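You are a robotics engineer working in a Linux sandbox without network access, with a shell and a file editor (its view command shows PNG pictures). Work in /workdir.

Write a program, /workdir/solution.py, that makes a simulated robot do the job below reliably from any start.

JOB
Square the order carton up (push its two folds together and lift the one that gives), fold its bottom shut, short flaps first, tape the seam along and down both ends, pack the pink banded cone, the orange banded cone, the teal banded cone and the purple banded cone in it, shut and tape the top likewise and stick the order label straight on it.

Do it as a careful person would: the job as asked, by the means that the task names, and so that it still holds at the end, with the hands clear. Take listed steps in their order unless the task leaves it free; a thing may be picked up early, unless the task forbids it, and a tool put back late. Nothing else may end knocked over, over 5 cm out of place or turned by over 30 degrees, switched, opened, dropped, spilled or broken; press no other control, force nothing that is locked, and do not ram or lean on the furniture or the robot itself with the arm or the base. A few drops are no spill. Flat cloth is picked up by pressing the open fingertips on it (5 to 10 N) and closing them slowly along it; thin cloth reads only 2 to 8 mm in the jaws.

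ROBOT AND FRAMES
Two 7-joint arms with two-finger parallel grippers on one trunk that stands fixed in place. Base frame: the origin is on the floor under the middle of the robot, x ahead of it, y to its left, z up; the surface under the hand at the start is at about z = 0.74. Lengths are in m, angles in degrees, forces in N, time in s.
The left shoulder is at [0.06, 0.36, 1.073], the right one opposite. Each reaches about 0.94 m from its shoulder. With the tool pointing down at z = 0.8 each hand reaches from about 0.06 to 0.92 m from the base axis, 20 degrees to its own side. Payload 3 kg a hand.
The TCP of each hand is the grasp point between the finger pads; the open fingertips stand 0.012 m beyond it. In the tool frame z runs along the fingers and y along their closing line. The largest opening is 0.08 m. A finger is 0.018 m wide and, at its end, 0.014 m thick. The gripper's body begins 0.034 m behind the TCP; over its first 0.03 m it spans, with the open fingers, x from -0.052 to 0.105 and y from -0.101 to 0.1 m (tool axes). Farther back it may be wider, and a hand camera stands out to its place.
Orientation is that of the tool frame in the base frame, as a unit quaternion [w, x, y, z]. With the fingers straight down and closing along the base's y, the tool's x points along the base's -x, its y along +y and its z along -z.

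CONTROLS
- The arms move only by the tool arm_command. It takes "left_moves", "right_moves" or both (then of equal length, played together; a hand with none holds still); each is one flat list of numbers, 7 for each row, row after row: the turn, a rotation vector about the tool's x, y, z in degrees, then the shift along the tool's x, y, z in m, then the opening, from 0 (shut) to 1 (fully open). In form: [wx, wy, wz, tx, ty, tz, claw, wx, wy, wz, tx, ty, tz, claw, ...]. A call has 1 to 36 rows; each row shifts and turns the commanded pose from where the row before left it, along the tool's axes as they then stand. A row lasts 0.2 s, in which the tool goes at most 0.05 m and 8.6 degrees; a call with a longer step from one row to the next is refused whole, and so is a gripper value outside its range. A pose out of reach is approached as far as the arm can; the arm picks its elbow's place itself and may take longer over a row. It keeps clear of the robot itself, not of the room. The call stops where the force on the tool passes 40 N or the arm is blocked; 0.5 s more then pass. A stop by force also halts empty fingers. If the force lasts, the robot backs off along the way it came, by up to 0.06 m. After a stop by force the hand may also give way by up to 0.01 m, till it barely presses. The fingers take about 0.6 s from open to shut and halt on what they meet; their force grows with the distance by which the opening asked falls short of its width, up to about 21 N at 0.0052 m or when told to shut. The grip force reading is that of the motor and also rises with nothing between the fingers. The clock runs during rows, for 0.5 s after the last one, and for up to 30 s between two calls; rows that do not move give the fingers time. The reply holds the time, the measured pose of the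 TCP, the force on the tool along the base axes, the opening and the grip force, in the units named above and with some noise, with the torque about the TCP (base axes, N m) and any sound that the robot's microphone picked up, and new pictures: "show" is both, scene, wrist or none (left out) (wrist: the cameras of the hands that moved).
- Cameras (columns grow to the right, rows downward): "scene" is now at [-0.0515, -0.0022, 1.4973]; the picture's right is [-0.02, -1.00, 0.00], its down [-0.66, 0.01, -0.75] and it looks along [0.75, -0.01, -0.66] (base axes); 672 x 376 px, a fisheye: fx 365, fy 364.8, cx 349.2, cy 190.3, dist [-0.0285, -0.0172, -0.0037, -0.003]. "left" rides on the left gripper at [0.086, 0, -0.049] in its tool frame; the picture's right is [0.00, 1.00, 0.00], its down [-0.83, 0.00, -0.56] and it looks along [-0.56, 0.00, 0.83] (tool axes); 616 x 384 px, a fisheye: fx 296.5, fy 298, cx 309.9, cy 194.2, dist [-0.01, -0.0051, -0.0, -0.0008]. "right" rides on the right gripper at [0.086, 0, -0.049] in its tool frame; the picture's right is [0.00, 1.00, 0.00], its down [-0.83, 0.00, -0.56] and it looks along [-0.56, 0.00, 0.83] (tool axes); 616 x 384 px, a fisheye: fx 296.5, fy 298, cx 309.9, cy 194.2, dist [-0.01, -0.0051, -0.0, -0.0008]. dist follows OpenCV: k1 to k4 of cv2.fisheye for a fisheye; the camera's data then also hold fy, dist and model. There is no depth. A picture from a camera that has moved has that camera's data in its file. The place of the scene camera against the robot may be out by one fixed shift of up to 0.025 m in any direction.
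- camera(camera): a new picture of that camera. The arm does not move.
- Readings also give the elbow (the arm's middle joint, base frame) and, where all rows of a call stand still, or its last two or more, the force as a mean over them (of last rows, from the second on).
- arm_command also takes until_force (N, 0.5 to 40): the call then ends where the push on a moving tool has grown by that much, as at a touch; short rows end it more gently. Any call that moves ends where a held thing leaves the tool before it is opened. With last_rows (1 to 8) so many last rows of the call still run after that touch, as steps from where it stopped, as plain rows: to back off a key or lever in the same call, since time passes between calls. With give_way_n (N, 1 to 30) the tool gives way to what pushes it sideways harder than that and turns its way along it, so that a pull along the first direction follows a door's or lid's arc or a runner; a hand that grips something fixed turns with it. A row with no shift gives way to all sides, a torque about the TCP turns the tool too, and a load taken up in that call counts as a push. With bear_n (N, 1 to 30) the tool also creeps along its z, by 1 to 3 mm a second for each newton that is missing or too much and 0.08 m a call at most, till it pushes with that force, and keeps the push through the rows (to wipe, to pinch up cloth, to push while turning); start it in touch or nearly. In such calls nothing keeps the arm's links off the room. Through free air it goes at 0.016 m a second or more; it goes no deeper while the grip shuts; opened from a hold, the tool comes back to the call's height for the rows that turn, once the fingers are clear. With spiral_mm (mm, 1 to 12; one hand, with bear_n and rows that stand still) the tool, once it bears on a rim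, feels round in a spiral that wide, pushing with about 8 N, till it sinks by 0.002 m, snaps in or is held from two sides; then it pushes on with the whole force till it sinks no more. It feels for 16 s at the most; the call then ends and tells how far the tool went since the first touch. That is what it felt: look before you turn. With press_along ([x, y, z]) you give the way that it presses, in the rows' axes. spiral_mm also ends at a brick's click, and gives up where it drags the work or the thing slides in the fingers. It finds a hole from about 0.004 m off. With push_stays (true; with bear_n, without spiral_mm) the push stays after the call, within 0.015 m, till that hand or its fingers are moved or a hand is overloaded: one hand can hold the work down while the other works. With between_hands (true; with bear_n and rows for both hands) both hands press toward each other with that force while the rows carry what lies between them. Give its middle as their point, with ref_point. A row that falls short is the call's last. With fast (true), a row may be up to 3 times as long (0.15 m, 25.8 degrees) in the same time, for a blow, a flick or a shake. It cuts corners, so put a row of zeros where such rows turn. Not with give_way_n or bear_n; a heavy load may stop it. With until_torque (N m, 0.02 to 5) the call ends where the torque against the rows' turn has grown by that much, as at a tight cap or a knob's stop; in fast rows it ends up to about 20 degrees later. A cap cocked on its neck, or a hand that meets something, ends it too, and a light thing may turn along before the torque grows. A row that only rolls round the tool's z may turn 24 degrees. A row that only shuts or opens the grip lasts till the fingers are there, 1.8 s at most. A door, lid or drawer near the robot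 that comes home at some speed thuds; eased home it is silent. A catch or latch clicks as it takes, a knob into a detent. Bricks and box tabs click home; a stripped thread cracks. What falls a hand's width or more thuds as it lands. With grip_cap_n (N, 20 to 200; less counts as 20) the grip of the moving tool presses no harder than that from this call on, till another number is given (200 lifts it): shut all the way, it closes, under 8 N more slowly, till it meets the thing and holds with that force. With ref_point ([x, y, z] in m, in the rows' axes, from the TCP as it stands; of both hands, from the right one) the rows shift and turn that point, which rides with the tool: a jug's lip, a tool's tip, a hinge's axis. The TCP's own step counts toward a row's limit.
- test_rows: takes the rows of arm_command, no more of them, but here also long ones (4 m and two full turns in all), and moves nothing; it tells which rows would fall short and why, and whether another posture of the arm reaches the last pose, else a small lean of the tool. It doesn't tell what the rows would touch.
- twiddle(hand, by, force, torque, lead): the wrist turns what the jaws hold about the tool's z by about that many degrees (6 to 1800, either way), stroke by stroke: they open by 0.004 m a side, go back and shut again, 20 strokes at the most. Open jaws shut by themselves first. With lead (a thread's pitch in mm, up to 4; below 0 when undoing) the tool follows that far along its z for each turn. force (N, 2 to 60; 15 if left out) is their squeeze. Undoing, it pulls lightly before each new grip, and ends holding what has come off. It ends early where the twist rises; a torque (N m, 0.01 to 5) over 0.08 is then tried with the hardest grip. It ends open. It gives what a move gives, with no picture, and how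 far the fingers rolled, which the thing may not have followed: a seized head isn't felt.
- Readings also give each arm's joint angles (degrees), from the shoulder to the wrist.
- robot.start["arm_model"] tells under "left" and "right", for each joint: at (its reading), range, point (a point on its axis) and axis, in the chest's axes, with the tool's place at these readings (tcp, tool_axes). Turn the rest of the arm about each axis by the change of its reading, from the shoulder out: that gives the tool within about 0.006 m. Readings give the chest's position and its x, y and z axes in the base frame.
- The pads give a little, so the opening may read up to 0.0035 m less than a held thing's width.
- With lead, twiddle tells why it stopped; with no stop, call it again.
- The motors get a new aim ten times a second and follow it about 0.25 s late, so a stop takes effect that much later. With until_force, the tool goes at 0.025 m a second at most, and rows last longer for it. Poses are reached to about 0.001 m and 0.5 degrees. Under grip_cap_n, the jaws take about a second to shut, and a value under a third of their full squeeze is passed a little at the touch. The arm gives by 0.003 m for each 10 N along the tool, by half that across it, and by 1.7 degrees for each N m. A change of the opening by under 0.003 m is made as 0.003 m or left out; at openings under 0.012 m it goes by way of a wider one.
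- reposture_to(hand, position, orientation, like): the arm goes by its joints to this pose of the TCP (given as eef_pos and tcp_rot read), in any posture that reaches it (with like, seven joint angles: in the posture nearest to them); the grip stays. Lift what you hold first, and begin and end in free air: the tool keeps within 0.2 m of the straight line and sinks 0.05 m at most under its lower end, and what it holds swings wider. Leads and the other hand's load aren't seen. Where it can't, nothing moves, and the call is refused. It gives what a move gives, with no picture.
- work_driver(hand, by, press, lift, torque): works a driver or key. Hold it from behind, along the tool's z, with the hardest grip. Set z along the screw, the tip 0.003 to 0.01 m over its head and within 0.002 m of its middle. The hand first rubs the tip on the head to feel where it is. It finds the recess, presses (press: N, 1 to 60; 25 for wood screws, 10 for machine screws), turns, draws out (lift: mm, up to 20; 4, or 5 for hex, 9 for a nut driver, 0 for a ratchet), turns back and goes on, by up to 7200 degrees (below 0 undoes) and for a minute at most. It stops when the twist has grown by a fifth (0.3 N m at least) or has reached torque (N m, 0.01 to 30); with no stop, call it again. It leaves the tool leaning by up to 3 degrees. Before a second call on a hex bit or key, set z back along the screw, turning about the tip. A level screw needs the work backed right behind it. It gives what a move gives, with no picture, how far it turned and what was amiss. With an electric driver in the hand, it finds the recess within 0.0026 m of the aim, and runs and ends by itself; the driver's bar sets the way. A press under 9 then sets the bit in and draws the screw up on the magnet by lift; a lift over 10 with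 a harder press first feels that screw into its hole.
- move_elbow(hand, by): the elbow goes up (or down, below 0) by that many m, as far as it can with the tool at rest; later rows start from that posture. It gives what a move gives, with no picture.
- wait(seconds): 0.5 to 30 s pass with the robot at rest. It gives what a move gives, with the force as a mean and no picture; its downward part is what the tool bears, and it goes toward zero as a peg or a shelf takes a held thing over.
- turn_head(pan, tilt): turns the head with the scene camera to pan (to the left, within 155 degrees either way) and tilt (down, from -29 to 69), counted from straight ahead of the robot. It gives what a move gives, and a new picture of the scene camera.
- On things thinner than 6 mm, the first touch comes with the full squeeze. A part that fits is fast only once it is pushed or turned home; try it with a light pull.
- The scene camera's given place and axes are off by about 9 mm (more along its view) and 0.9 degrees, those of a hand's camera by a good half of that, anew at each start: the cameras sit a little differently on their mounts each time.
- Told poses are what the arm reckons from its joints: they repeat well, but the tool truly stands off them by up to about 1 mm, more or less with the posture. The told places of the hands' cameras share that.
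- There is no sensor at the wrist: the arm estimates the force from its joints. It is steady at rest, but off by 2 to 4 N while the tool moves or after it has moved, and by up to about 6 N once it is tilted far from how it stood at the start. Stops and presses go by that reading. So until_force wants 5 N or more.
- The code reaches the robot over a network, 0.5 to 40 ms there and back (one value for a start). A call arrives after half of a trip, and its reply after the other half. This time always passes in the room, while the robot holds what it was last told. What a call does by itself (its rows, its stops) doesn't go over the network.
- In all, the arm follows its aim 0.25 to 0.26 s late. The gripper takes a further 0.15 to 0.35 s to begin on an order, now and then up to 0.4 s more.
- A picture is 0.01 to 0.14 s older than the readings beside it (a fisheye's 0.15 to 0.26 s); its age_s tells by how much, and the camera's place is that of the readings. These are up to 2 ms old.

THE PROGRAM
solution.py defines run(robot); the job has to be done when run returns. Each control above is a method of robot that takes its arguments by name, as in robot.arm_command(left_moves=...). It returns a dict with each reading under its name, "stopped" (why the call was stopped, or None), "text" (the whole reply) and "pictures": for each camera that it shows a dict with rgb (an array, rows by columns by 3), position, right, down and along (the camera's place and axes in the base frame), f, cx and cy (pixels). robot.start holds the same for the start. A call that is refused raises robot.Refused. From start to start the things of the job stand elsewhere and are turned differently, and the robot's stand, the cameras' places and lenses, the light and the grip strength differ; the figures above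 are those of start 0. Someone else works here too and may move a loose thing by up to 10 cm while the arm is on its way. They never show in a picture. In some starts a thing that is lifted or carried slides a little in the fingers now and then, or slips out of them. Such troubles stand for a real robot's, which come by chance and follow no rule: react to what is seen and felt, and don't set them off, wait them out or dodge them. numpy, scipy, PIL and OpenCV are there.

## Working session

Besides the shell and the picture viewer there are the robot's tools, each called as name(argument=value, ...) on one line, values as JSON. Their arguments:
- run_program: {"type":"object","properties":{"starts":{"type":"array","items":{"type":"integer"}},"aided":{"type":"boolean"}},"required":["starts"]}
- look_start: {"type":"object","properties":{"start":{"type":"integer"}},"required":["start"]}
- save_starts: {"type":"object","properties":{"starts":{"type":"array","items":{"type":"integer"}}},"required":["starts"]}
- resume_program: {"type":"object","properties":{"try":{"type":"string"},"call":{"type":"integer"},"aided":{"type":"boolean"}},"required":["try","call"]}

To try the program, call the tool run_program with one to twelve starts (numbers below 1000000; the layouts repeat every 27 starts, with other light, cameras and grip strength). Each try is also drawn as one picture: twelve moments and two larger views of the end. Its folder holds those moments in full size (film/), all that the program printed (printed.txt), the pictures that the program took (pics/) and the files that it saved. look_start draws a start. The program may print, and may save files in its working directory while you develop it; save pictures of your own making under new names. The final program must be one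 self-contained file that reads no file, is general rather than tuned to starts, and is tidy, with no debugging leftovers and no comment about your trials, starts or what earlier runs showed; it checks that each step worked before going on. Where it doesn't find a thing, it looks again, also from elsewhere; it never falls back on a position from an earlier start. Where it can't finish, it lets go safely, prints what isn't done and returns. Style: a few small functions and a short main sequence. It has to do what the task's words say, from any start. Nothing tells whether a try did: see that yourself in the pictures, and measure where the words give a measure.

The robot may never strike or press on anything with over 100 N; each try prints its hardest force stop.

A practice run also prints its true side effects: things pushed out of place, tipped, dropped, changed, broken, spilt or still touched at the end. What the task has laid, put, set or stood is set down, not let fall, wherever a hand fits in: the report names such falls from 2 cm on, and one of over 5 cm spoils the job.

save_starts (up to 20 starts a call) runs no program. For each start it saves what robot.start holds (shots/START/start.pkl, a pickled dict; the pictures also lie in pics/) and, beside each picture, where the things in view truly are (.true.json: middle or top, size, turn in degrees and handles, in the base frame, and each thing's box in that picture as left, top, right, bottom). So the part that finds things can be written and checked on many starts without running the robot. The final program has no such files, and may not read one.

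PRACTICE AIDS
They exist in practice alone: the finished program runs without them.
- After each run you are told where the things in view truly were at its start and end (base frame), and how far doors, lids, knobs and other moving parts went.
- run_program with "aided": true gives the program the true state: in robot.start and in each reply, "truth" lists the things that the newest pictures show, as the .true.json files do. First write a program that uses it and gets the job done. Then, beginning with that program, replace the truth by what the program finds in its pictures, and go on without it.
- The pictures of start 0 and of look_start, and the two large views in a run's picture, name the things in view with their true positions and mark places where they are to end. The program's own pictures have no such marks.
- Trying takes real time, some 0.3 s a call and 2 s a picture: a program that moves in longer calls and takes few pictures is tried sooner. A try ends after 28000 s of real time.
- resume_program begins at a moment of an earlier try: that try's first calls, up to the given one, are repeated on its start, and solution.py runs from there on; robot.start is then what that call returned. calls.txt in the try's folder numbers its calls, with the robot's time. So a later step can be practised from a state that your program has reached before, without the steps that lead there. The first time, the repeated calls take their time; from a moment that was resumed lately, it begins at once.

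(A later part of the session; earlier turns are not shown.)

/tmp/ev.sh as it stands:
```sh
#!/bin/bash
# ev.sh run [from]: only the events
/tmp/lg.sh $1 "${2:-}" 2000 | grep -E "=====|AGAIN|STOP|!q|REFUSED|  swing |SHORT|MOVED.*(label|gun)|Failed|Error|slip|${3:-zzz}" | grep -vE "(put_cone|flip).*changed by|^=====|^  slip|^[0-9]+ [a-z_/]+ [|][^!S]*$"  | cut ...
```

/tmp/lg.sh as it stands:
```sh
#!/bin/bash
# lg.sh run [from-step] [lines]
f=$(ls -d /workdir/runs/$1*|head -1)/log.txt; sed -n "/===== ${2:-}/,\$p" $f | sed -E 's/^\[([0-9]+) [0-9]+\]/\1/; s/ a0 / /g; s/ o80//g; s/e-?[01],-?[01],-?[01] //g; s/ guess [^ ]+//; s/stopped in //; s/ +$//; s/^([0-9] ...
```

View /workdir/v/a.png

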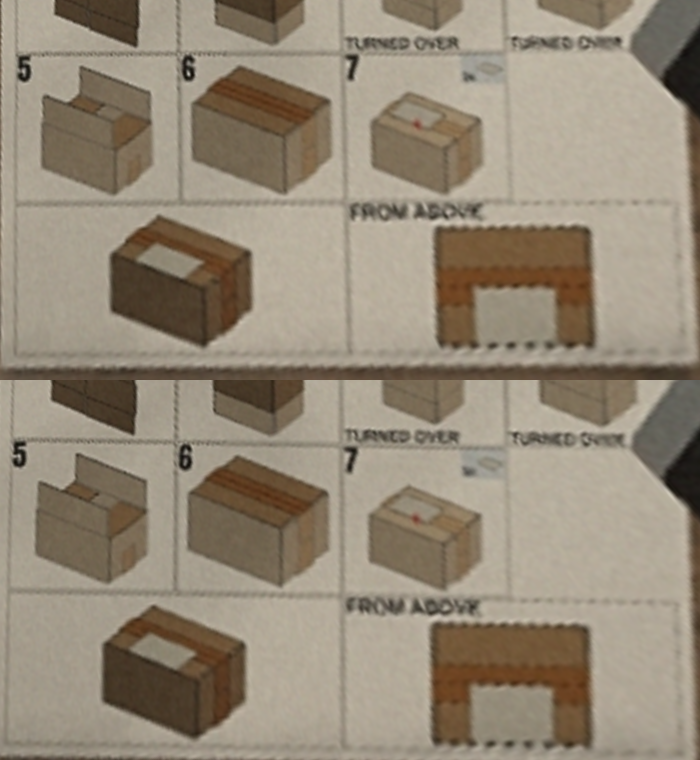

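run_program(starts=[189,190,191,192,193,194,195,197,198,203], aided=true)

```text
start 189: the program ran to its end; ended at 1075 s after 637 calls; force stops 2, the hardest at 47 N; side effects: none; picture: runs/088_start189/film.png
truly, at the start (base frame, m): pink banded cone middle [0.464, -0.086, 0.787], turned -110.0 degrees; order carton inside top [0.523, 0.246, 0.818], turned -102.0 degrees; orange banded cone middle [0.514, -0.206, 0.787], turned 45.0 degrees; teal banded cone middle [0.559, -0.075, 0.787], turned 72.0 degrees; purple banded cone middle [0.384, -0.12, 0.787], turned 94.0 degrees; order label middle [0.684, -0.153, 0.815], turned -90.0 degrees; order carton left wall middle [0.583, 0.264, 0.748], turned to 2.0 degrees (shut 90.0, open 0.0); order carton left bottom flap middle [0.49, 0.284, 0.748], turned to 0.0 degrees (shut 90.0, open 0.0); order carton front bottom flap middle [0.48, 0.255, 0.742], turned to 0.0 degrees (shut 90.0, open 0.0); order carton back wall middle [0.545, 0.088, 0.751], turned to 178.0 degrees (shut 90.0, open 0.0); order carton back bottom flap middle [0.449, 0.109, 0.751], turned to 0.0 degrees (shut 90.0, open 0.0); order carton left top flap middle [0.676, 0.244, 0.748], turned to 0.0 degrees (shut 90.0, open 0.0); order carton front top flap middle [0.673, 0.214, 0.742], turned to 0.0 degrees (shut 90.0, open 0.0); order carton right wall middle [0.539, 0.058, 0.744], turned to 2.0 degrees (shut 90.0, open 0.0); order carton right bottom flap middle [0.446, 0.079, 0.744], turned to -0.0 degrees (shut 90.0, open 0.0); order carton back top flap middle [0.642, 0.067, 0.751], turned to 0.0 degrees (shut 90.0, open 0.0)
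truly, at the end (base frame, m): order carton middle [0.693, 0.132, 0.802], turned 14.0 degrees; order label middle [0.684, -0.153, 0.815], turned -90.0 degrees; order carton left top flap middle [0.643, 0.039, 0.859], turned to 90.0 degrees (shut 90.0, open 0.0)
truly, parts that move: order carton left wall turns from 90 (shut) to 0 (open) degrees: 2 at the start, 2 to 135 on the way, 91.4 at the end; order carton left bottom flap turns from 90 (shut) to 0 (open) degrees: 0 at the start, 0 to 101.5 on the way, 89.7 at the end; order carton front bottom flap turns from 90 (shut) to 0 (open) degrees: 0 at the start, 0 to 90.4 on the way, 90 at the end; order carton back wall turns from 90 (shut) to 0 (open) degrees: 178 at the start, 45 to 178 on the way, 88.6 at the end; order carton back bottom flap turns from 90 (shut) to 0 (open) degrees: 0 at the start, -19.8 to 90.3 on the way, 90 at the end; order carton left top flap turns from 90 (shut) to 0 (open) degrees: 0 at the start, -20.9 to 90.5 on the way, 90 at the end; order carton front top flap turns from 90 (shut) to 0 (open) degrees: 0 at the start, -49.1 to 90.4 on the way, 90.3 at the end; order carton right wall turns from 90 (shut) to 0 (open) degrees: 2 at the start, 2 to 135 on the way, 91.4 at the end
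FAILED top Failed('the carton is not to be seen as it should be')

start 190: the program ran to its end; ended at 1101 s after 645 calls; force stops 0; side effects: none; picture: runs/088_start190/film.png
truly, at the start (base frame, m): pink banded cone middle [0.445, -0.119, 0.787], turned 102.0 degrees; order carton inside top [0.47, 0.175, 0.818], turned -63.0 degrees; orange banded cone middle [0.586, -0.254, 0.787], turned -3.0 degrees; teal banded cone middle [0.525, -0.105, 0.787], turned 149.0 degrees; purple banded cone middle [0.512, -0.213, 0.787], turned -88.0 degrees; order label middle [0.674, -0.103, 0.815], turned -64.0 degrees; order carton left top flap middle [0.589, 0.27, 0.748], turned to 0.0 degrees (shut 90.0, open 0.0); order carton front top flap middle [0.606, 0.245, 0.742], turned to 0.0 degrees (shut 90.0, open 0.0); red tape gun middle [0.524, 0.422, 0.769], turned 2.0 degrees; order carton left wall middle [0.505, 0.227, 0.748], turned to 2.0 degrees (shut 90.0, open 0.0); order carton back top flap middle [0.674, 0.111, 0.751], turned to 0.0 degrees (shut 90.0, open 0.0); label feeder middle [0.698, -0.091, 0.777], turned -64.0 degrees; order carton back wall middle [0.586, 0.066, 0.751], turned to 178.0 degrees (shut 90.0, open 0.0); leaflet middle [0.933, 0.195, 0.873], turned -87.0 degrees; order carton left bottom flap middle [0.42, 0.184, 0.748], turned to 0.0 degrees (shut 90.0, open 0.0); order carton right wall middle [0.6, 0.039, 0.744], turned to 2.0 degrees (shut 90.0, open 0.0)
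truly, at the end (base frame, m): order carton middle [0.448, 0.064, 0.802], turned 12.0 degrees; order label middle [0.477, -0.046, 0.865], turned -79.0 degrees; order carton back top flap middle [0.468, -0.05, 0.863], turned to 90.3 degrees (shut 90.0, open 0.0); order carton front top flap middle [0.456, 0.027, 0.863], turned to 90.3 degrees (shut 90.0, open 0.0); order carton left top flap middle [0.395, -0.027, 0.859], turned to 90.0 degrees (shut 90.0, open 0.0); order carton right top flap middle [0.529, 0.004, 0.859], turned to 90.0 degrees (shut 90.0, open 0.0); order carton back wall middle [0.476, -0.087, 0.802], turned to 88.6 degrees (shut 90.0, open 0.0); red tape gun middle [0.522, 0.421, 0.769], turned 3.0 degrees
truly, parts that move: order carton left top flap turns from 90 (shut) to 0 (open) degrees: 0 at the start, -25.1 to 91.1 on the way, 90 at the end; order carton front top flap turns from 90 (shut) to 0 (open) degrees: 0 at the start, -48.5 to 90.4 on the way, 90.3 at the end; order carton left wall turns from 90 (shut) to 0 (open) degrees: 2 at the start, 2 to 135 on the way, 91.4 at the end; order carton back top flap turns from 90 (shut) to 0 (open) degrees: 0 at the start, -48.7 to 90.4 on the way, 90.3 at the end; order carton back wall turns from 90 (shut) to 0 (open) degrees: 178 at the start, 45 to 178 on the way, 88.6 at the end; order carton left bottom flap turns from 90 (shut) to 0 (open) degrees: 0 at the start, 0 to 102.6 on the way, 89.7 at the end; order carton right wall turns from 90 (shut) to 0 (open) degrees: 2 at the start, 2 to 135 on the way, 91.4 at the end; order carton back bottom flap turns from 90 (shut) to 0 (open) degrees: -0 at the start, -24.8 to 90.3 on the way, 90 at the end

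start 191: the program ran to its end; ended at 1008 s after 572 calls; force stops 0; side effects: none; picture: runs/088_start191/film.png
truly, at the start (base frame, m): pink banded cone middle [0.403, -0.099, 0.787], turned 62.0 degrees; order carton inside top [0.525, 0.224, 0.818], turned -82.0 degrees; orange banded cone middle [0.569, -0.296, 0.787], turned 65.0 degrees; teal banded cone middle [0.474, -0.107, 0.787], turned 177.0 degrees; purple banded cone middle [0.438, -0.224, 0.787], turned -66.0 degrees; order label middle [0.659, -0.127, 0.815], turned -96.0 degrees; label feeder middle [0.685, -0.13, 0.777], turned -96.0 degrees; order carton back bottom flap middle [0.503, 0.069, 0.751], turned to 0.0 degrees (shut 90.0, open 0.0); order carton front bottom flap middle [0.482, 0.217, 0.742], turned to 0.0 degrees (shut 90.0, open 0.0); order carton back wall middle [0.601, 0.083, 0.751], turned to 178.0 degrees (shut 90.0, open 0.0); order carton left bottom flap middle [0.481, 0.247, 0.748], turned to 0.0 degrees (shut 90.0, open 0.0); order carton left wall middle [0.575, 0.261, 0.748], turned to 2.0 degrees (shut 90.0, open 0.0); order carton right bottom flap middle [0.512, 0.04, 0.744], turned to -0.0 degrees (shut 90.0, open 0.0); order carton right wall middle [0.606, 0.053, 0.744], turned to 2.0 degrees (shut 90.0, open 0.0); order carton back top flap middle [0.699, 0.098, 0.751], turned to 0.0 degrees (shut 90.0, open 0.0); order carton left top flap middle [0.669, 0.275, 0.748], turned to 0.0 degrees (shut 90.0, open 0.0)
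truly, at the end (base frame, m): order carton middle [0.445, 0.045, 0.803], turned 10.0 degrees; pink banded cone middle [0.463, 0.02, 0.793], turned 63.0 degrees; orange banded cone middle [0.442, -0.017, 0.793], turned 66.0 degrees; teal banded cone middle [0.473, -0.045, 0.793], turned 178.0 degrees; purple banded cone middle [0.453, -0.08, 0.793], turned -65.0 degrees; order label middle [0.659, -0.127, 0.815], turned -96.0 degrees; order carton right top flap middle [0.578, -0.009, 0.894], turned to -26.1 degrees (shut 90.0, open 0.0); order carton left top flap middle [0.336, -0.053, 0.894], turned to -22.9 degrees (shut 90.0, open 0.0); order carton back top flap middle [0.473, -0.139, 0.883], turned to -58.2 degrees (shut 90.0, open 0.0); order carton left wall middle [0.351, -0.05, 0.803], turned to 92.1 degrees (shut 90.0, open 0.0); order carton front top flap middle [0.44, 0.072, 0.89], turned to -46.1 degrees (shut 90.0, open 0.0); order carton right wall middle [0.561, -0.012, 0.803], turned to 92.1 degrees (shut 90.0, open 0.0); order carton back wall middle [0.467, -0.107, 0.803], turned to 87.9 degrees (shut 90.0, open 0.0); order carton left bottom flap middle [0.389, -0.045, 0.746], turned to 89.7 degrees (shut 90.0, open 0.0); order carton right bottom flap middle [0.523, -0.017, 0.746], turned to 89.7 degrees (shut 90.0, open 0.0); order carton back bottom flap middle [0.46, -0.069, 0.742], turned to 89.8 degrees (shut 90.0, open 0.0)
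truly, parts that move: order carton back bottom flap turns from 90 (shut) to 0 (open) degrees: 0 at the start, -19.7 to 90.3 on the way, 89.8 at the end; order carton front bottom flap turns from 90 (shut) to 0 (open) degrees: 0 at the start, -1.4 to 90.3 on the way, 89.9 at the end; order carton back wall turns from 90 (shut) to 0 (open) degrees: 178 at the start, 45 to 178 on the way, 87.9 at the end; order carton left bottom flap turns from 90 (shut) to 0 (open) degrees: 0 at the start, 0 to 100.3 on the way, 89.7 at the end; order carton left wall turns from 90 (shut) to 0 (open) degrees: 2 at the start, 2 to 135 on the way, 92.1 at the end; order carton right bottom flap turns from 90 (shut) to 0 (open) degrees: -0 at the start, -0 to 101.3 on the way, 89.7 at the end; order carton right wall turns from 90 (shut) to 0 (open) degrees: 2 at the start, 2 to 135 on the way, 92.1 at the end; order carton back top flap turns from 90 (shut) to 0 (open) degrees: 0 at the start, -115.2 to 0.8 on the way, -58.2 at the end
FAILED top Failed('the short flaps would not stay folded')

start 192: the program ran to its end; ended at 1158 s after 658 calls; force stops 0; side effects: none; picture: runs/088_start192/film.png
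truly, at the start (base frame, m): pink banded cone middle [0.589, -0.119, 0.787], turned 96.0 degrees; order carton inside top [0.597, 0.216, 0.818], turned -86.0 degrees; orange banded cone middle [0.497, -0.173, 0.787], turned 173.0 degrees; teal banded cone middle [0.84, 0.046, 0.787], turned 92.0 degrees; purple banded cone middle [0.631, -0.298, 0.787], turned 124.0 degrees; order label middle [0.767, -0.092, 0.815], turned -101.0 degrees; order carton right bottom flap middle [0.571, 0.033, 0.744], turned to -0.0 degrees (shut 90.0, open 0.0); order carton left bottom flap middle [0.555, 0.243, 0.748], turned to 0.0 degrees (shut 90.0, open 0.0); order carton front bottom flap middle [0.553, 0.213, 0.742], turned to 0.0 degrees (shut 90.0, open 0.0); order carton back bottom flap middle [0.565, 0.063, 0.751], turned to 0.0 degrees (shut 90.0, open 0.0); label feeder middle [0.792, -0.097, 0.777], turned -101.0 degrees; order carton left wall middle [0.649, 0.25, 0.748], turned to 2.0 degrees (shut 90.0, open 0.0); order carton right wall middle [0.666, 0.04, 0.744], turned to 2.0 degrees (shut 90.0, open 0.0); order carton back wall middle [0.663, 0.071, 0.751], turned to 178.0 degrees (shut 90.0, open 0.0); order carton left top flap middle [0.744, 0.257, 0.748], turned to 0.0 degrees (shut 90.0, open 0.0); order carton front top flap middle [0.75, 0.228, 0.742], turned to 0.0 degrees (shut 90.0, open 0.0)
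truly, at the end (base frame, m): order carton middle [0.559, 0.189, 0.802], turned 9.0 degrees; order label middle [0.582, 0.077, 0.865], turned -82.0 degrees; order carton front top flap middle [0.565, 0.151, 0.863], turned to 90.2 degrees (shut 90.0, open 0.0); order carton left top flap middle [0.501, 0.1, 0.859], turned to 89.9 degrees (shut 90.0, open 0.0); order carton right top flap middle [0.636, 0.124, 0.859], turned to 89.9 degrees (shut 90.0, open 0.0); order carton back top flap middle [0.572, 0.074, 0.863], turned to 90.2 degrees (shut 90.0, open 0.0); order carton left wall middle [0.463, 0.095, 0.802], turned to 91.6 degrees (shut 90.0, open 0.0)
truly, parts that move: order carton right bottom flap turns from 90 (shut) to 0 (open) degrees: -0 at the start, -0 to 101.6 on the way, 89.7 at the end; order carton left bottom flap turns from 90 (shut) to 0 (open) degrees: 0 at the start, 0 to 100.5 on the way, 89.7 at the end; order carton front bottom flap turns from 90 (shut) to 0 (open) degrees: 0 at the start, -1.4 to 90.3 on the way, 90 at the end; order carton back bottom flap turns from 90 (shut) to 0 (open) degrees: 0 at the start, -15.5 to 90.3 on the way, 90 at the end; order carton left wall turns from 90 (shut) to 0 (open) degrees: 2 at the start, 2 to 135 on the way, 91.6 at the end; order carton right wall turns from 90 (shut) to 0 (open) degrees: 2 at the start, 2 to 135 on the way, 91.6 at the end; order carton back wall turns from 90 (shut) to 0 (open) degrees: 178 at the start, 45 to 178 on the way, 88.4 at the end; order carton left top flap turns from 90 (shut) to 0 (open) degrees: 0 at the start, -23.7 to 90.2 on the way, 89.9 at the end

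start 193: the program ran to its end; ended at 1232 s after 743 calls; force stops 0; side effects: none; picture: runs/088_start193/film.png
truly, at the start (base frame, m): order carton middle [0.604, 0.034, 0.742], turned -55.0 degrees; pink banded cone middle [0.603, -0.298, 0.787], turned -167.0 degrees; order carton inside top [0.559, 0.003, 0.818], turned -55.0 degrees; orange banded cone middle [0.528, -0.409, 0.787], turned 29.0 degrees; teal banded cone middle [0.474, -0.309, 0.787], turned -25.0 degrees; purple banded cone middle [0.708, -0.437, 0.787], turned -36.0 degrees; order label middle [0.716, -0.272, 0.815], turned -93.0 degrees; order carton left bottom flap middle [0.509, 0.004, 0.748], turned to 0.0 degrees (shut 90.0, open 0.0); order carton left wall middle [0.587, 0.059, 0.748], turned to 2.0 degrees (shut 90.0, open 0.0); order carton front bottom flap middle [0.523, -0.022, 0.742], turned to 0.0 degrees (shut 90.0, open 0.0); order carton left top flap middle [0.665, 0.113, 0.748], turned to 0.0 degrees (shut 90.0, open 0.0); order carton front top flap middle [0.685, 0.091, 0.742], turned to 0.0 degrees (shut 90.0, open 0.0); order carton back bottom flap middle [0.609, -0.145, 0.751], turned to 0.0 degrees (shut 90.0, open 0.0); order carton back wall middle [0.69, -0.089, 0.751], turned to 178.0 degrees (shut 90.0, open 0.0); red tape gun middle [0.638, 0.273, 0.769], turned 2.0 degrees; order carton right bottom flap middle [0.629, -0.168, 0.744], turned to -0.0 degrees (shut 90.0, open 0.0)
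truly, at the end (base frame, m): order carton middle [0.498, 0.06, 0.802], turned 7.0 degrees; order label middle [0.512, -0.054, 0.865], turned -84.0 degrees; order carton back top flap middle [0.507, -0.055, 0.863], turned to 90.3 degrees (shut 90.0, open 0.0); order carton front top flap middle [0.502, 0.023, 0.863], turned to 90.2 degrees (shut 90.0, open 0.0); order carton left top flap middle [0.437, -0.026, 0.859], turned to 90.0 degrees (shut 90.0, open 0.0); order carton back wall middle [0.512, -0.092, 0.802], turned to 88.3 degrees (shut 90.0, open 0.0); order carton right top flap middle [0.573, -0.006, 0.859], turned to 90.0 degrees (shut 90.0, open 0.0); red tape gun middle [0.641, 0.273, 0.769], turned 2.0 degrees
truly, parts that move: order carton left bottom flap turns from 90 (shut) to 0 (open) degrees: 0 at the start, 0 to 100.2 on the way, 89.7 at the end; order carton left wall turns from 90 (shut) to 0 (open) degrees: 2 at the start, 2 to 135 on the way, 91.7 at the end; order carton front bottom flap turns from 90 (shut) to 0 (open) degrees: 0 at the start, -1.2 to 90.3 on the way, 90 at the end; order carton left top flap turns from 90 (shut) to 0 (open) degrees: 0 at the start, -24.7 to 90.4 on the way, 90 at the end; order carton front top flap turns from 90 (shut) to 0 (open) degrees: 0 at the start, -48.7 to 90.3 on the way, 90.2 at the end; order carton back bottom flap turns from 90 (shut) to 0 (open) degrees: 0 at the start, -21.7 to 90.3 on the way, 90 at the end; order carton back wall turns from 90 (shut) to 0 (open) degrees: 178 at the start, 45 to 178 on the way, 88.3 at the end; order carton right bottom flap turns from 90 (shut) to 0 (open) degrees: -0 at the start, -0 to 101.1 on the way, 89.7 at the end

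start 194: the program ran to its end; ended at 1111 s after 652 calls; force stops 0; side effects: none; picture: runs/088_start194/film.png
truly, at the start (base frame, m): pink banded cone middle [0.436, -0.171, 0.787], turned -152.0 degrees; order carton inside top [0.605, 0.129, 0.818], turned -115.0 degrees; orange banded cone middle [0.512, -0.219, 0.787], turned -71.0 degrees; teal banded cone middle [0.622, -0.351, 0.787], turned -22.0 degrees; purple banded cone middle [0.731, -0.286, 0.787], turned 11.0 degrees; order label middle [0.737, -0.144, 0.815], turned -112.0 degrees; order carton left bottom flap middle [0.581, 0.173, 0.748], turned to 0.0 degrees (shut 90.0, open 0.0); order carton front bottom flap middle [0.565, 0.148, 0.742], turned to 0.0 degrees (shut 90.0, open 0.0); order carton back bottom flap middle [0.501, 0.012, 0.751], turned to 0.0 degrees (shut 90.0, open 0.0); order carton left wall middle [0.667, 0.133, 0.748], turned to 2.0 degrees (shut 90.0, open 0.0); order carton back wall middle [0.591, -0.03, 0.751], turned to 178.0 degrees (shut 90.0, open 0.0); order carton right bottom flap middle [0.492, -0.017, 0.744], turned to -0.0 degrees (shut 90.0, open 0.0); order carton right wall middle [0.578, -0.057, 0.744], turned to 2.0 degrees (shut 90.0, open 0.0); order carton left top flap middle [0.753, 0.092, 0.748], turned to 0.0 degrees (shut 90.0, open 0.0); order carton front top flap middle [0.744, 0.064, 0.742], turned to 0.0 degrees (shut 90.0, open 0.0); label feeder middle [0.761, -0.154, 0.777], turned -112.0 degrees
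truly, at the end (base frame, m): order carton middle [0.502, 0.163, 0.802], turned 5.0 degrees; order label middle [0.513, 0.049, 0.865], turned -86.0 degrees; order carton front top flap middle [0.505, 0.125, 0.863], turned to 90.2 degrees (shut 90.0, open 0.0); order carton right top flap middle [0.575, 0.093, 0.859], turned to 89.9 degrees (shut 90.0, open 0.0); order carton left top flap middle [0.438, 0.079, 0.859], turned to 89.9 degrees (shut 90.0, open 0.0); order carton back top flap middle [0.508, 0.047, 0.863], turned to 90.2 degrees (shut 90.0, open 0.0); order carton left wall middle [0.4, 0.077, 0.802], turned to 91.2 degrees (shut 90.0, open 0.0); red tape gun middle [0.593, 0.385, 0.769], turned 1.0 degrees
truly, parts that move: order carton left bottom flap turns from 90 (shut) to 0 (open) degrees: 0 at the start, 0 to 102.3 on the way, 89.7 at the end; order carton front bottom flap turns from 90 (shut) to 0 (open) degrees: 0 at the start, -1.4 to 90.3 on the way, 90 at the end; order carton back bottom flap turns from 90 (shut) to 0 (open) degrees: 0 at the start, -13.3 to 90.3 on the way, 90 at the end; order carton left wall turns from 90 (shut) to 0 (open) degrees: 2 at the start, 2 to 135 on the way, 91.2 at the end; order carton back wall turns from 90 (shut) to 0 (open) degrees: 178 at the start, 45 to 178 on the way, 88.8 at the end; order carton right bottom flap turns from 90 (shut) to 0 (open) degrees: -0 at the start, -0 to 103.2 on the way, 89.7 at the end; order carton right wall turns from 90 (shut) to 0 (open) degrees: 2 at the start, 2 to 135 on the way, 91.2 at the end; order carton left top flap turns from 90 (shut) to 0 (open) degrees: 0 at the start, -23.2 to 90.7 on the way, 89.9 at the end

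start 195: the program ran to its end; ended at 1084 s after 631 calls; force stops 0; side effects: none; picture: runs/088_start195/film.png
truly, at the start (base frame, m): pink banded cone middle [0.464, -0.232, 0.787], turned 81.0 degrees; order carton inside top [0.459, 0.168, 0.819], turned -70.0 degrees; orange banded cone middle [0.449, -0.121, 0.787], turned 49.0 degrees; teal banded cone middle [0.589, -0.11, 0.787], turned -87.0 degrees; purple banded cone middle [0.527, -0.293, 0.787], turned -89.0 degrees; order label middle [0.743, -0.155, 0.815], turned -86.0 degrees; label feeder middle [0.769, -0.154, 0.777], turned -86.0 degrees; order carton back top flap middle [0.655, 0.081, 0.751], turned to 0.0 degrees (shut 90.0, open 0.0); order carton left top flap middle [0.589, 0.248, 0.748], turned to 0.0 degrees (shut 90.0, open 0.0); order carton front top flap middle [0.603, 0.221, 0.742], turned to -0.0 degrees (shut 90.0, open 0.0); order carton right bottom flap middle [0.483, -0.015, 0.744], turned to -0.0 degrees (shut 90.0, open 0.0); order carton back wall middle [0.562, 0.046, 0.751], turned to 178.0 degrees (shut 90.0, open 0.0); order carton left wall middle [0.5, 0.215, 0.748], turned to 2.0 degrees (shut 90.0, open 0.0); order carton back bottom flap middle [0.469, 0.012, 0.751], turned to 0.0 degrees (shut 90.0, open 0.0); order carton right wall middle [0.572, 0.018, 0.744], turned to 2.0 degrees (shut 90.0, open 0.0); red tape gun middle [0.596, 0.386, 0.769], turned 1.0 degrees
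truly, at the end (base frame, m): order carton middle [0.504, 0.077, 0.802], turned 5.0 degrees; order label middle [0.521, -0.035, 0.865], turned -85.0 degrees; order carton front top flap middle [0.508, 0.039, 0.863], turned to 90.3 degrees (shut 90.0, open 0.0); order carton back top flap middle [0.512, -0.038, 0.863], turned to 90.2 degrees (shut 90.0, open 0.0); order carton left top flap middle [0.441, -0.006, 0.859], turned to 90.0 degrees (shut 90.0, open 0.0); order carton right top flap middle [0.578, 0.008, 0.859], turned to 90.0 degrees (shut 90.0, open 0.0); order carton back wall middle [0.515, -0.076, 0.802], turned to 88.9 degrees (shut 90.0, open 0.0); red tape gun middle [0.596, 0.387, 0.769], turned 0.0 degrees
truly, parts that move: order carton back top flap turns from 90 (shut) to 0 (open) degrees: 0 at the start, -49 to 90.4 on the way, 90.2 at the end; order carton left top flap turns from 90 (shut) to 0 (open) degrees: 0 at the start, -22.3 to 91.2 on the way, 90 at the end; order carton front top flap turns from 90 (shut) to 0 (open) degrees: -0 at the start, -48.9 to 90.4 on the way, 90.3 at the end; order carton right bottom flap turns from 90 (shut) to 0 (open) degrees: -0 at the start, -0 to 101.7 on the way, 89.7 at the end; order carton back wall turns from 90 (shut) to 0 (open) degrees: 178 at the start, 45 to 178 on the way, 88.9 at the end; order carton left wall turns from 90 (shut) to 0 (open) degrees: 2 at the start, 2 to 135 on the way, 91.1 at the end; order carton back bottom flap turns from 90 (shut) to 0 (open) degrees: 0 at the start, -21.7 to 90.3 on the way, 90 at the end; order carton right wall turns from 90 (shut) to 0 (open) degrees: 2 at the start, 2 to 135 on the way, 91.1 at the end

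start 197: the program ran to its end; ended at 942 s after 544 calls; force stops 0; side effects: order carton right top is still touched; picture: runs/088_start197/film.png
truly, at the start (base frame, m): pink banded cone middle [0.517, -0.244, 0.787], turned -53.0 degrees; order carton inside top [0.676, 0.176, 0.819], turned -104.0 degrees; orange banded cone middle [0.525, -0.142, 0.787], turned 1.0 degrees; teal banded cone middle [0.671, -0.208, 0.787], turned 94.0 degrees; purple banded cone middle [0.667, -0.336, 0.787], turned 74.0 degrees; order label middle [0.801, -0.2, 0.815], turned -86.0 degrees; order carton back bottom flap middle [0.598, 0.041, 0.751], turned to 0.0 degrees (shut 90.0, open 0.0); order carton front bottom flap middle [0.633, 0.186, 0.742], turned to -0.0 degrees (shut 90.0, open 0.0); order carton left bottom flap middle [0.644, 0.215, 0.748], turned to 0.0 degrees (shut 90.0, open 0.0); order carton right bottom flap middle [0.594, 0.011, 0.744], turned to -0.0 degrees (shut 90.0, open 0.0); order carton back wall middle [0.694, 0.017, 0.751], turned to 178.0 degrees (shut 90.0, open 0.0); order carton left wall middle [0.736, 0.192, 0.748], turned to 2.0 degrees (shut 90.0, open 0.0); order carton right wall middle [0.686, -0.012, 0.744], turned to 2.0 degrees (shut 90.0, open 0.0); order carton back top flap middle [0.79, -0.006, 0.751], turned to 0.0 degrees (shut 90.0, open 0.0); order carton left top flap middle [0.828, 0.17, 0.748], turned to 0.0 degrees (shut 90.0, open 0.0); order carton front top flap middle [0.825, 0.14, 0.742], turned to -0.0 degrees (shut 90.0, open 0.0)
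truly, at the end (base frame, m): order carton middle [0.501, 0.207, 0.802], turned 43.0 degrees; pink banded cone middle [0.529, 0.196, 0.793], turned -1.0 degrees; order carton inside top [0.554, 0.151, 0.748], turned 43.0 degrees; orange banded cone middle [0.532, 0.151, 0.793], turned 33.0 degrees; teal banded cone middle [0.573, 0.146, 0.793], turned 120.0 degrees; purple banded cone middle [0.574, 0.104, 0.791], turned 106.0 degrees; order label middle [0.801, -0.2, 0.815], turned -86.0 degrees; order carton left top flap middle [0.451, 0.057, 0.884], turned to -49.8 degrees (shut 90.0, open 0.0); order carton right top flap middle [0.642, 0.232, 0.894], turned to -25.1 degrees (shut 90.0, open 0.0); order carton right wall middle [0.63, 0.221, 0.802], turned to 92.4 degrees (shut 90.0, open 0.0); order carton left wall middle [0.473, 0.076, 0.802], turned to 92.4 degrees (shut 90.0, open 0.0); red tape gun middle [0.665, 0.392, 0.769], turned 2.0 degrees; order carton right bottom flap middle [0.6, 0.196, 0.745], turned to 89.7 degrees (shut 90.0, open 0.0); order carton left bottom flap middle [0.502, 0.1, 0.745], turned to 89.7 degrees (shut 90.0, open 0.0); order carton back top flap middle [0.618, 0.072, 0.892], turned to -40.4 degrees (shut 90.0, open 0.0); order carton back wall middle [0.601, 0.09, 0.802], turned to 87.6 degrees (shut 90.0, open 0.0)
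truly, parts that move: order carton back bottom flap turns from 90 (shut) to 0 (open) degrees: 0 at the start, -19.5 to 90.4 on the way, 90 at the end; order carton front bottom flap turns from 90 (shut) to 0 (open) degrees: -0 at the start, -0 to 90.3 on the way, 90 at the end; order carton left bottom flap turns from 90 (shut) to 0 (open) degrees: 0 at the start, 0 to 101.3 on the way, 89.7 at the end; order carton right bottom flap turns from 90 (shut) to 0 (open) degrees: -0 at the start, -0 to 102.2 on the way, 89.7 at the end; order carton back wall turns from 90 (shut) to 0 (open) degrees: 178 at the start, 45 to 178 on the way, 87.6 at the end; order carton left wall turns from 90 (shut) to 0 (open) degrees: 2 at the start, 2 to 135 on the way, 92.4 at the end; order carton right wall turns from 90 (shut) to 0 (open) degrees: 2 at the start, 2 to 135 on the way, 92.4 at the end; order carton back top flap turns from 90 (shut) to 0 (open) degrees: 0 at the start, -62.9 to 2.2 on the way, -40.4 at the end
FAILED top Failed('the short flaps would not stay folded')

start 198: the program ran to its end; ended at 1131 s after 656 calls; force stops 0; side effects: none; picture: runs/088_start198/film.png
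truly, at the start (base frame, m): pink banded cone middle [0.563, -0.225, 0.787], turned 136.0 degrees; order carton inside top [0.614, 0.083, 0.818], turned -116.0 degrees; orange banded cone middle [0.577, -0.301, 0.787], turned -166.0 degrees; teal banded cone middle [0.631, -0.235, 0.787], turned 1.0 degrees; purple banded cone middle [0.681, -0.331, 0.787], turned -144.0 degrees; order label middle [0.739, -0.197, 0.815], turned -101.0 degrees; label feeder middle [0.764, -0.202, 0.777], turned -101.0 degrees; order carton back bottom flap middle [0.509, -0.033, 0.751], turned to 0.0 degrees (shut 90.0, open 0.0); order carton right bottom flap middle [0.499, -0.062, 0.744], turned to -0.0 degrees (shut 90.0, open 0.0); order carton right wall middle [0.584, -0.103, 0.744], turned to 2.0 degrees (shut 90.0, open 0.0); order carton back top flap middle [0.686, -0.119, 0.751], turned to 0.0 degrees (shut 90.0, open 0.0); order carton front bottom flap middle [0.574, 0.102, 0.742], turned to 0.0 degrees (shut 90.0, open 0.0); order carton left bottom flap middle [0.591, 0.127, 0.748], turned to 0.0 degrees (shut 90.0, open 0.0); order carton back wall middle [0.598, -0.076, 0.751], turned to 178.0 degrees (shut 90.0, open 0.0); order carton left wall middle [0.676, 0.086, 0.748], turned to 2.0 degrees (shut 90.0, open 0.0)
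truly, at the end (base frame, m): order carton middle [0.526, 0.091, 0.802], turned 10.0 degrees; order label middle [0.551, -0.021, 0.865], turned -81.0 degrees; order carton front top flap middle [0.532, 0.053, 0.863], turned to 90.2 degrees (shut 90.0, open 0.0); order carton back top flap middle [0.541, -0.024, 0.863], turned to 90.3 degrees (shut 90.0, open 0.0); order carton right top flap middle [0.604, 0.027, 0.859], turned to 90.0 degrees (shut 90.0, open 0.0); order carton left top flap middle [0.469, 0.002, 0.859], turned to 90.0 degrees (shut 90.0, open 0.0); order carton back wall middle [0.548, -0.062, 0.802], turned to 88.4 degrees (shut 90.0, open 0.0)
truly, parts that move: order carton back bottom flap turns from 90 (shut) to 0 (open) degrees: 0 at the start, -15.8 to 90.3 on the way, 90 at the end; order carton right bottom flap turns from 90 (shut) to 0 (open) degrees: -0 at the start, -0 to 102.7 on the way, 89.7 at the end; order carton right wall turns from 90 (shut) to 0 (open) degrees: 2 at the start, 2 to 135 on the way, 91.6 at the end; order carton back top flap turns from 90 (shut) to 0 (open) degrees: 0 at the start, -48.3 to 90.4 on the way, 90.3 at the end; order carton front bottom flap turns from 90 (shut) to 0 (open) degrees: 0 at the start, 0 to 90.3 on the way, 90 at the end; order carton left bottom flap turns from 90 (shut) to 0 (open) degrees: 0 at the start, 0 to 101.8 on the way, 89.7 at the end; order carton back wall turns from 90 (shut) to 0 (open) degrees: 178 at the start, 45 to 178 on the way, 88.4 at the end; order carton left wall turns from 90 (shut) to 0 (open) degrees: 2 at the start, 2 to 135 on the way, 91.6 at the end

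start 203: the program ran to its end; ended at 1141 s after 650 calls; force stops 2, the hardest at 40 N; side effects: none; picture: runs/088_start203/film.png
truly, at the start (base frame, m): pink banded cone middle [0.506, -0.135, 0.787], turned -85.0 degrees; order carton inside top [0.63, 0.201, 0.818], turned -79.0 degrees; orange banded cone middle [0.681, -0.1, 0.787], turned 25.0 degrees; teal banded cone middle [0.743, -0.256, 0.787], turned 69.0 degrees; purple banded cone middle [0.606, -0.114, 0.787], turned 114.0 degrees; order label middle [0.793, -0.107, 0.815], turned -99.0 degrees; order carton left bottom flap middle [0.585, 0.223, 0.748], turned to 0.0 degrees (shut 90.0, open 0.0); order carton front bottom flap middle [0.586, 0.192, 0.742], turned to 0.0 degrees (shut 90.0, open 0.0); order carton left wall middle [0.678, 0.241, 0.748], turned to 2.0 degrees (shut 90.0, open 0.0); order carton back bottom flap middle [0.614, 0.045, 0.751], turned to 0.0 degrees (shut 90.0, open 0.0); red tape gun middle [0.655, 0.424, 0.769], turned -6.0 degrees; order carton back wall middle [0.712, 0.064, 0.751], turned to 178.0 degrees (shut 90.0, open 0.0); order carton left top flap middle [0.771, 0.258, 0.748], turned to 0.0 degrees (shut 90.0, open 0.0); order carton right bottom flap middle [0.624, 0.016, 0.744], turned to -0.0 degrees (shut 90.0, open 0.0); order carton front top flap middle [0.781, 0.229, 0.742], turned to 0.0 degrees (shut 90.0, open 0.0); order carton right wall middle [0.717, 0.034, 0.744], turned to 2.0 degrees (shut 90.0, open 0.0)
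truly, at the end (base frame, m): order carton middle [0.554, 0.164, 0.802], turned 8.0 degrees; order label middle [0.572, 0.05, 0.865], turned -82.0 degrees; order carton front top flap middle [0.559, 0.126, 0.863], turned to 90.2 degrees (shut 90.0, open 0.0); order carton left top flap middle [0.495, 0.077, 0.859], turned to 89.9 degrees (shut 90.0, open 0.0); order carton right top flap middle [0.631, 0.098, 0.859], turned to 89.9 degrees (shut 90.0, open 0.0); order carton back top flap middle [0.567, 0.049, 0.863], turned to 90.2 degrees (shut 90.0, open 0.0); order carton left wall middle [0.457, 0.072, 0.802], turned to 91.2 degrees (shut 90.0, open 0.0)
truly, parts that move: order carton left bottom flap turns from 90 (shut) to 0 (open) degrees: 0 at the start, 0 to 98.6 on the way, 89.7 at the end; order carton front bottom flap turns from 90 (shut) to 0 (open) degrees: 0 at the start, 0 to 90.3 on the way, 90 at the end; order carton left wall turns from 90 (shut) to 0 (open) degrees: 2 at the start, 2 to 135 on the way, 91.2 at the end; order carton back bottom flap turns from 90 (shut) to 0 (open) degrees: 0 at the start, -21.3 to 90.3 on the way, 90 at the end; order carton back wall turns from 90 (shut) to 0 (open) degrees: 178 at the start, 45 to 178 on the way, 88.8 at the end; order carton left top flap turns from 90 (shut) to 0 (open) degrees: 0 at the start, -23.3 to 90.3 on the way, 89.9 at the end; order carton right bottom flap turns from 90 (shut) to 0 (open) degrees: -0 at the start, -0 to 99.8 on the way, 89.7 at the end; order carton front top flap turns from 90 (shut) to 0 (open) degrees: 0 at the start, -48.4 to 90.3 on the way, 90.2 at the end
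```

```bash
cd /workdir; for r in runs/088_*; do echo "== $r"; W=170 /tmp/ev.sh $(basename $r) "" | grep -vE "swing_up.*changed by|MOVED stick_label|carry.*changed by|^ *(File|~|raise|[0-9]+, in)" | head -12; done
```

```text
== runs/088_start189
AGAIN the seam could not be taped
595 run_tape | r 486,-60,880 e1,0,11 F2,-2,0 STOP row 4 (right hand): the force on the tool passed its limit
604 along_wall/roll | l 727,54,960 e4,-4,27 a4 F3,-2,1 o22 T0.21 O21.9 !q6,41,6,94,95,73,-64 STOP row 4 (left hand): the force on the tool passed its limit a
  MOVED gun_slip/gun_slip pink banded cone [487.  54. 793.  -0.   7.] [713. 106. 793.  -0.   7.]
  MOVED gun_slip/gun_slip orange banded cone [466.  19. 793.   0.   7.] [692.  71. 793.   0.   7.]
  MOVED gun_slip/gun_slip teal banded cone [502. -10. 793.   0.   8.] [729.  43. 793.   0.   8.]
  MOVED gun_slip/gun_slip purple banded cone [482. -45. 792.   0.   7.] [709.   7. 793.   0.   7.]
<run_path>.Failed: the carton is not to be seen as it should be
== runs/088_start190
== runs/088_start191
257 take_gun | l 576,415,857 e1,0,-13 F0,1,0 o0 STOP row 5 (left hand): the held thing left the tool; the comman
AGAIN the tape gun could not be taken
  MOVED pick_cone/approach red tape gun [615. 429. 769.  -3.   0.] [606. 421. 769.  -2.   0.]
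  SHORT fold_short/fly left h row 10 (row 10: joint 1 at its end (1 is at the shoulder); short by 0.006 m and 0.0 degrees)
  SHORT fold_short/fly left h row 1 (row 1: joint 1 at its end (1 is at the shoulder); short by 0.006 m and 0.0 degrees)
  SHORT seal/fold_short left h row 1 (row 1: joint 1 at its end (1 is at the shoulder); short by 0.028 m and 0.0 degrees)
  SHORT seal/fold_short left h row 1 (row 1: joint 1 at its end (1 is at the shoulder); short by 0.019 m and 0.0 degrees)
519 fold_short | l 537,-73,912 e2,4,18 a1 F1,0,-1 !q164,-84,-89,95,-79,93,-53 | r 336,42,893 F1,0,1
519 fold_short | l 537,-73,912 e2,4,18 a1 F1,0,-1 !q164,-84,-89,95,-79,93,-53 | r 336,42,893 F1,0,1
  SHORT seal/fold_short left h row 2 (row 2: joint 1 at its end (1 is at the shoulder); short by 0.008 m and 0.0 degrees)
  SHORT seal/fold_short left h row 2 (row 2: joint 1 at its end (1 is at the shoulder); short by 0.01 m and 0.0 degrees)
521 fold_short | l 536,-73,918 e3,3,-52 a1 F0,1,-1 !q164,-78,-92,96,-74,90,-54 | r 339,41,882 e0,0,-88 F1,0,1 !q26,10,29,140,-18,32,24
== runs/088_start192
  SHORT run_tape/roll left h row 32 (row 32: the arm is stretched; short by 0.006 m and 1.0 degrees)
  SHORT run_tape/roll left h row 29 (row 29: the arm is stretched; short by 0.005 m and 1.0 degrees)
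  SHORT run_tape/roll left h row 1 (row 1: the arm is stretched; short by 0.004 m and 1.0 degrees)
553 run_tape/roll | l 816,105,994 e-10,-2,16 a4 F0,-1,-6 o22 T0.41 O22.0 !q1,77,12,26,60,94,-46
553 run_tape/roll | l 816,105,994 e-10,-2,16 a4 F0,-1,-6 o22 T0.41 O22.0 !q1,77,12,26,60,94,-46
  SHORT along_wall/roll left h row 2 (row 2: the arm is stretched; short by 0.004 m and 2.0 degrees)
555 along_wall/roll | l 813,108,984 e-4,2,5 a4 F4,0,-6 o22 T0.81 O22.3 !q-1,79,18,24,56,94,-42  heard: rip
555 along_wall/roll | l 813,108,984 e-4,2,5 a4 F4,0,-6 o22 T0.81 O22.3 !q-1,79,18,24,56,94,-42  heard: rip
556 along_wall/roll | l 812,108,965 e-5,3,5 a4 F2,2,-3 o23 T0.65 O22.7 !q-2,80,25,25,49,92,-44
557 along_wall/roll | l 812,109,964 e-5,3,4 a6 F2,0,-5 o23 T0.78 O22.7 !q-2,81,25,24,49,93,-43
558 along_wall/roll | l 811,108,965 e-6,2,6 a6 F3,2,-7 o23 T0.79 O23.0 !q-6,80,38,29,37,89,-42  heard: rip
  SHORT along_wall/roll left h row 3 (row 3: the arm is stretched; short by 0.005 m and 0.0 degrees)
== runs/088_start193
47 pick_cone/lift_cone | r 527,-408,930 F-1,0,0 o0 STOP row 3 (right hand): the held thing left the tool; the comma
AGAIN the orange cone could not be stood aside
99 pick_cone/lift_cone | r 473,-309,928 e0,-1,-2 F-1,0,0 o19 STOP row 3 (right hand): the held thing left the tool; the comma
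AGAIN the teal cone could not be stood aside
382 put_gun/fly | l 599,255,1070 F0,-1,-2 o0 STOP row 4 (left hand): the held thing left the tool; the comman heard: thud
AGAIN the tape gun could not be put back
  MOVED search/survey red tape gun [638. 273. 769.   2.   0.] [674. 194. 769.  33.   0.]
== runs/088_start194
136 open_out/press | l 686,178,755 e7,13,2 a1 F16,23,1 !q13,46,3,100,5,36,-110 | r 491,-143,757 e-6,-11,-3 a2 F-15,-22,1
== runs/088_start195
== runs/088_start197
117 open_out/press | l 718,157,755 e7,14,2 a1 F16,24,-1 !q14,51,2,90,5,40,-106 | r 540,-174,757 e-5,-11,-3 a1 F-14,-24,0
118 open_out/press | l 718,157,755 e7,15,2 a1 F17,24,-1 !q14,51,2,90,5,40,-106 | r 540,-174,757 e-5,-11,-3 a1 F-14,-24,0
  SHORT seal/fold_long left h row 3 (row 3: joint 5 at its end (1 is at the shoulder); short by 0.004 m and 0.0 degrees)
  SHORT seal/fold_long left h row 1 (row 1: joint 5 at its end (1 is at the shoulder); short by 0.013 m and 0.0 degrees)
468 fold_long | l 464,100,904 e-16,13,22 a1 F-1,0,5 !q-52,-48,98,155,163,48,-121 | r 568,20,903 e19,-14,21 a1 F5,-6,3 !q14,48,12,82,43,90,-134
468 fold_long | l 464,100,904 e-16,13,22 a1 F-1,0,5 !q-52,-48,98,155,163,48,-121 | r 568,20,903 e19,-14,21 a1 F5,-6,3 !q14,48,12,82,43,90,-134
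  SHORT seal/fold_long left h row 1 (row 1: joint 5 at its end (1 is at the shoulder); short by 0.018 m and 0.0 degrees)
  SHORT seal/fold_long left h row 1 (row 1: joint 5 at its end (1 is at the shoulder); short by 0.014 m and 1.0 degrees)
470 fold_long | l 467,100,900 e-8,9,26 a1 F-1,0,5 !q-54,-45,99,154,163,48,-124 | r 570,18,896 e16,-12,21 a1 F5,-4,3 !q13,48,12,81,43,90,-134
470 fold_long | l 467,100,900 e-8,9,26 a1 F-1,0,5 !q-54,-45,99,154,163,48,-124 | r 570,18,896 e16,-12,21 a1 F5,-4,3 !q13,48,12,81,43,90,-134
471 fold_long | l 475,92,875 e0,0,3 a1 F2,0,13 | r 564,23,902 e14,-10,21 F2,-1,-4 !q28,33,3,98,29,65,-128
472 fold_long | r 566,84,905 e18,-11,23 a3 F12,0,0 !q30,45,7,76,18,80,-135
== runs/088_start198
43 pick_cone/lift_cone | r 562,-223,928 e0,0,-2 F-1,1,-1 o0 STOP row 3 (right hand): the held thing left the tool; the comma
AGAIN the pink cone could not be stood aside
155 open_out/press | l 667,139,754 e6,14,1 a1 F14,23,0 !q16,45,3,102,5,34,-105 | r 484,-189,757 e-6,-11,-3 a1 F-13,-24,-1
156 open_out/press | l 667,140,754 e7,15,1 a1 F14,25,-1 !q16,45,3,102,5,34,-105 | r 484,-189,757 e-6,-11,-3 a1 F-14,-26,-1
== runs/088_start203
177 square_up | l 602,132,903 e10,21,1 a1 F2,3,0 o0 !q1,39,3,103,67,90,36 | r 534,-36,902 e-3,-15,-1 F-3,-5,2 o0 !q-30,32,53,134,123,43,5 STOP row 8 (right hand): the for
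AGAIN the carton would not stay square
620 take_label | r 735,-96,837 e25,-4,-35 a2 F1,1,3 o0 !q32,44,-6,97,-91,41,33 STOP row 5 (right hand): the force on the tool passed its limit
```

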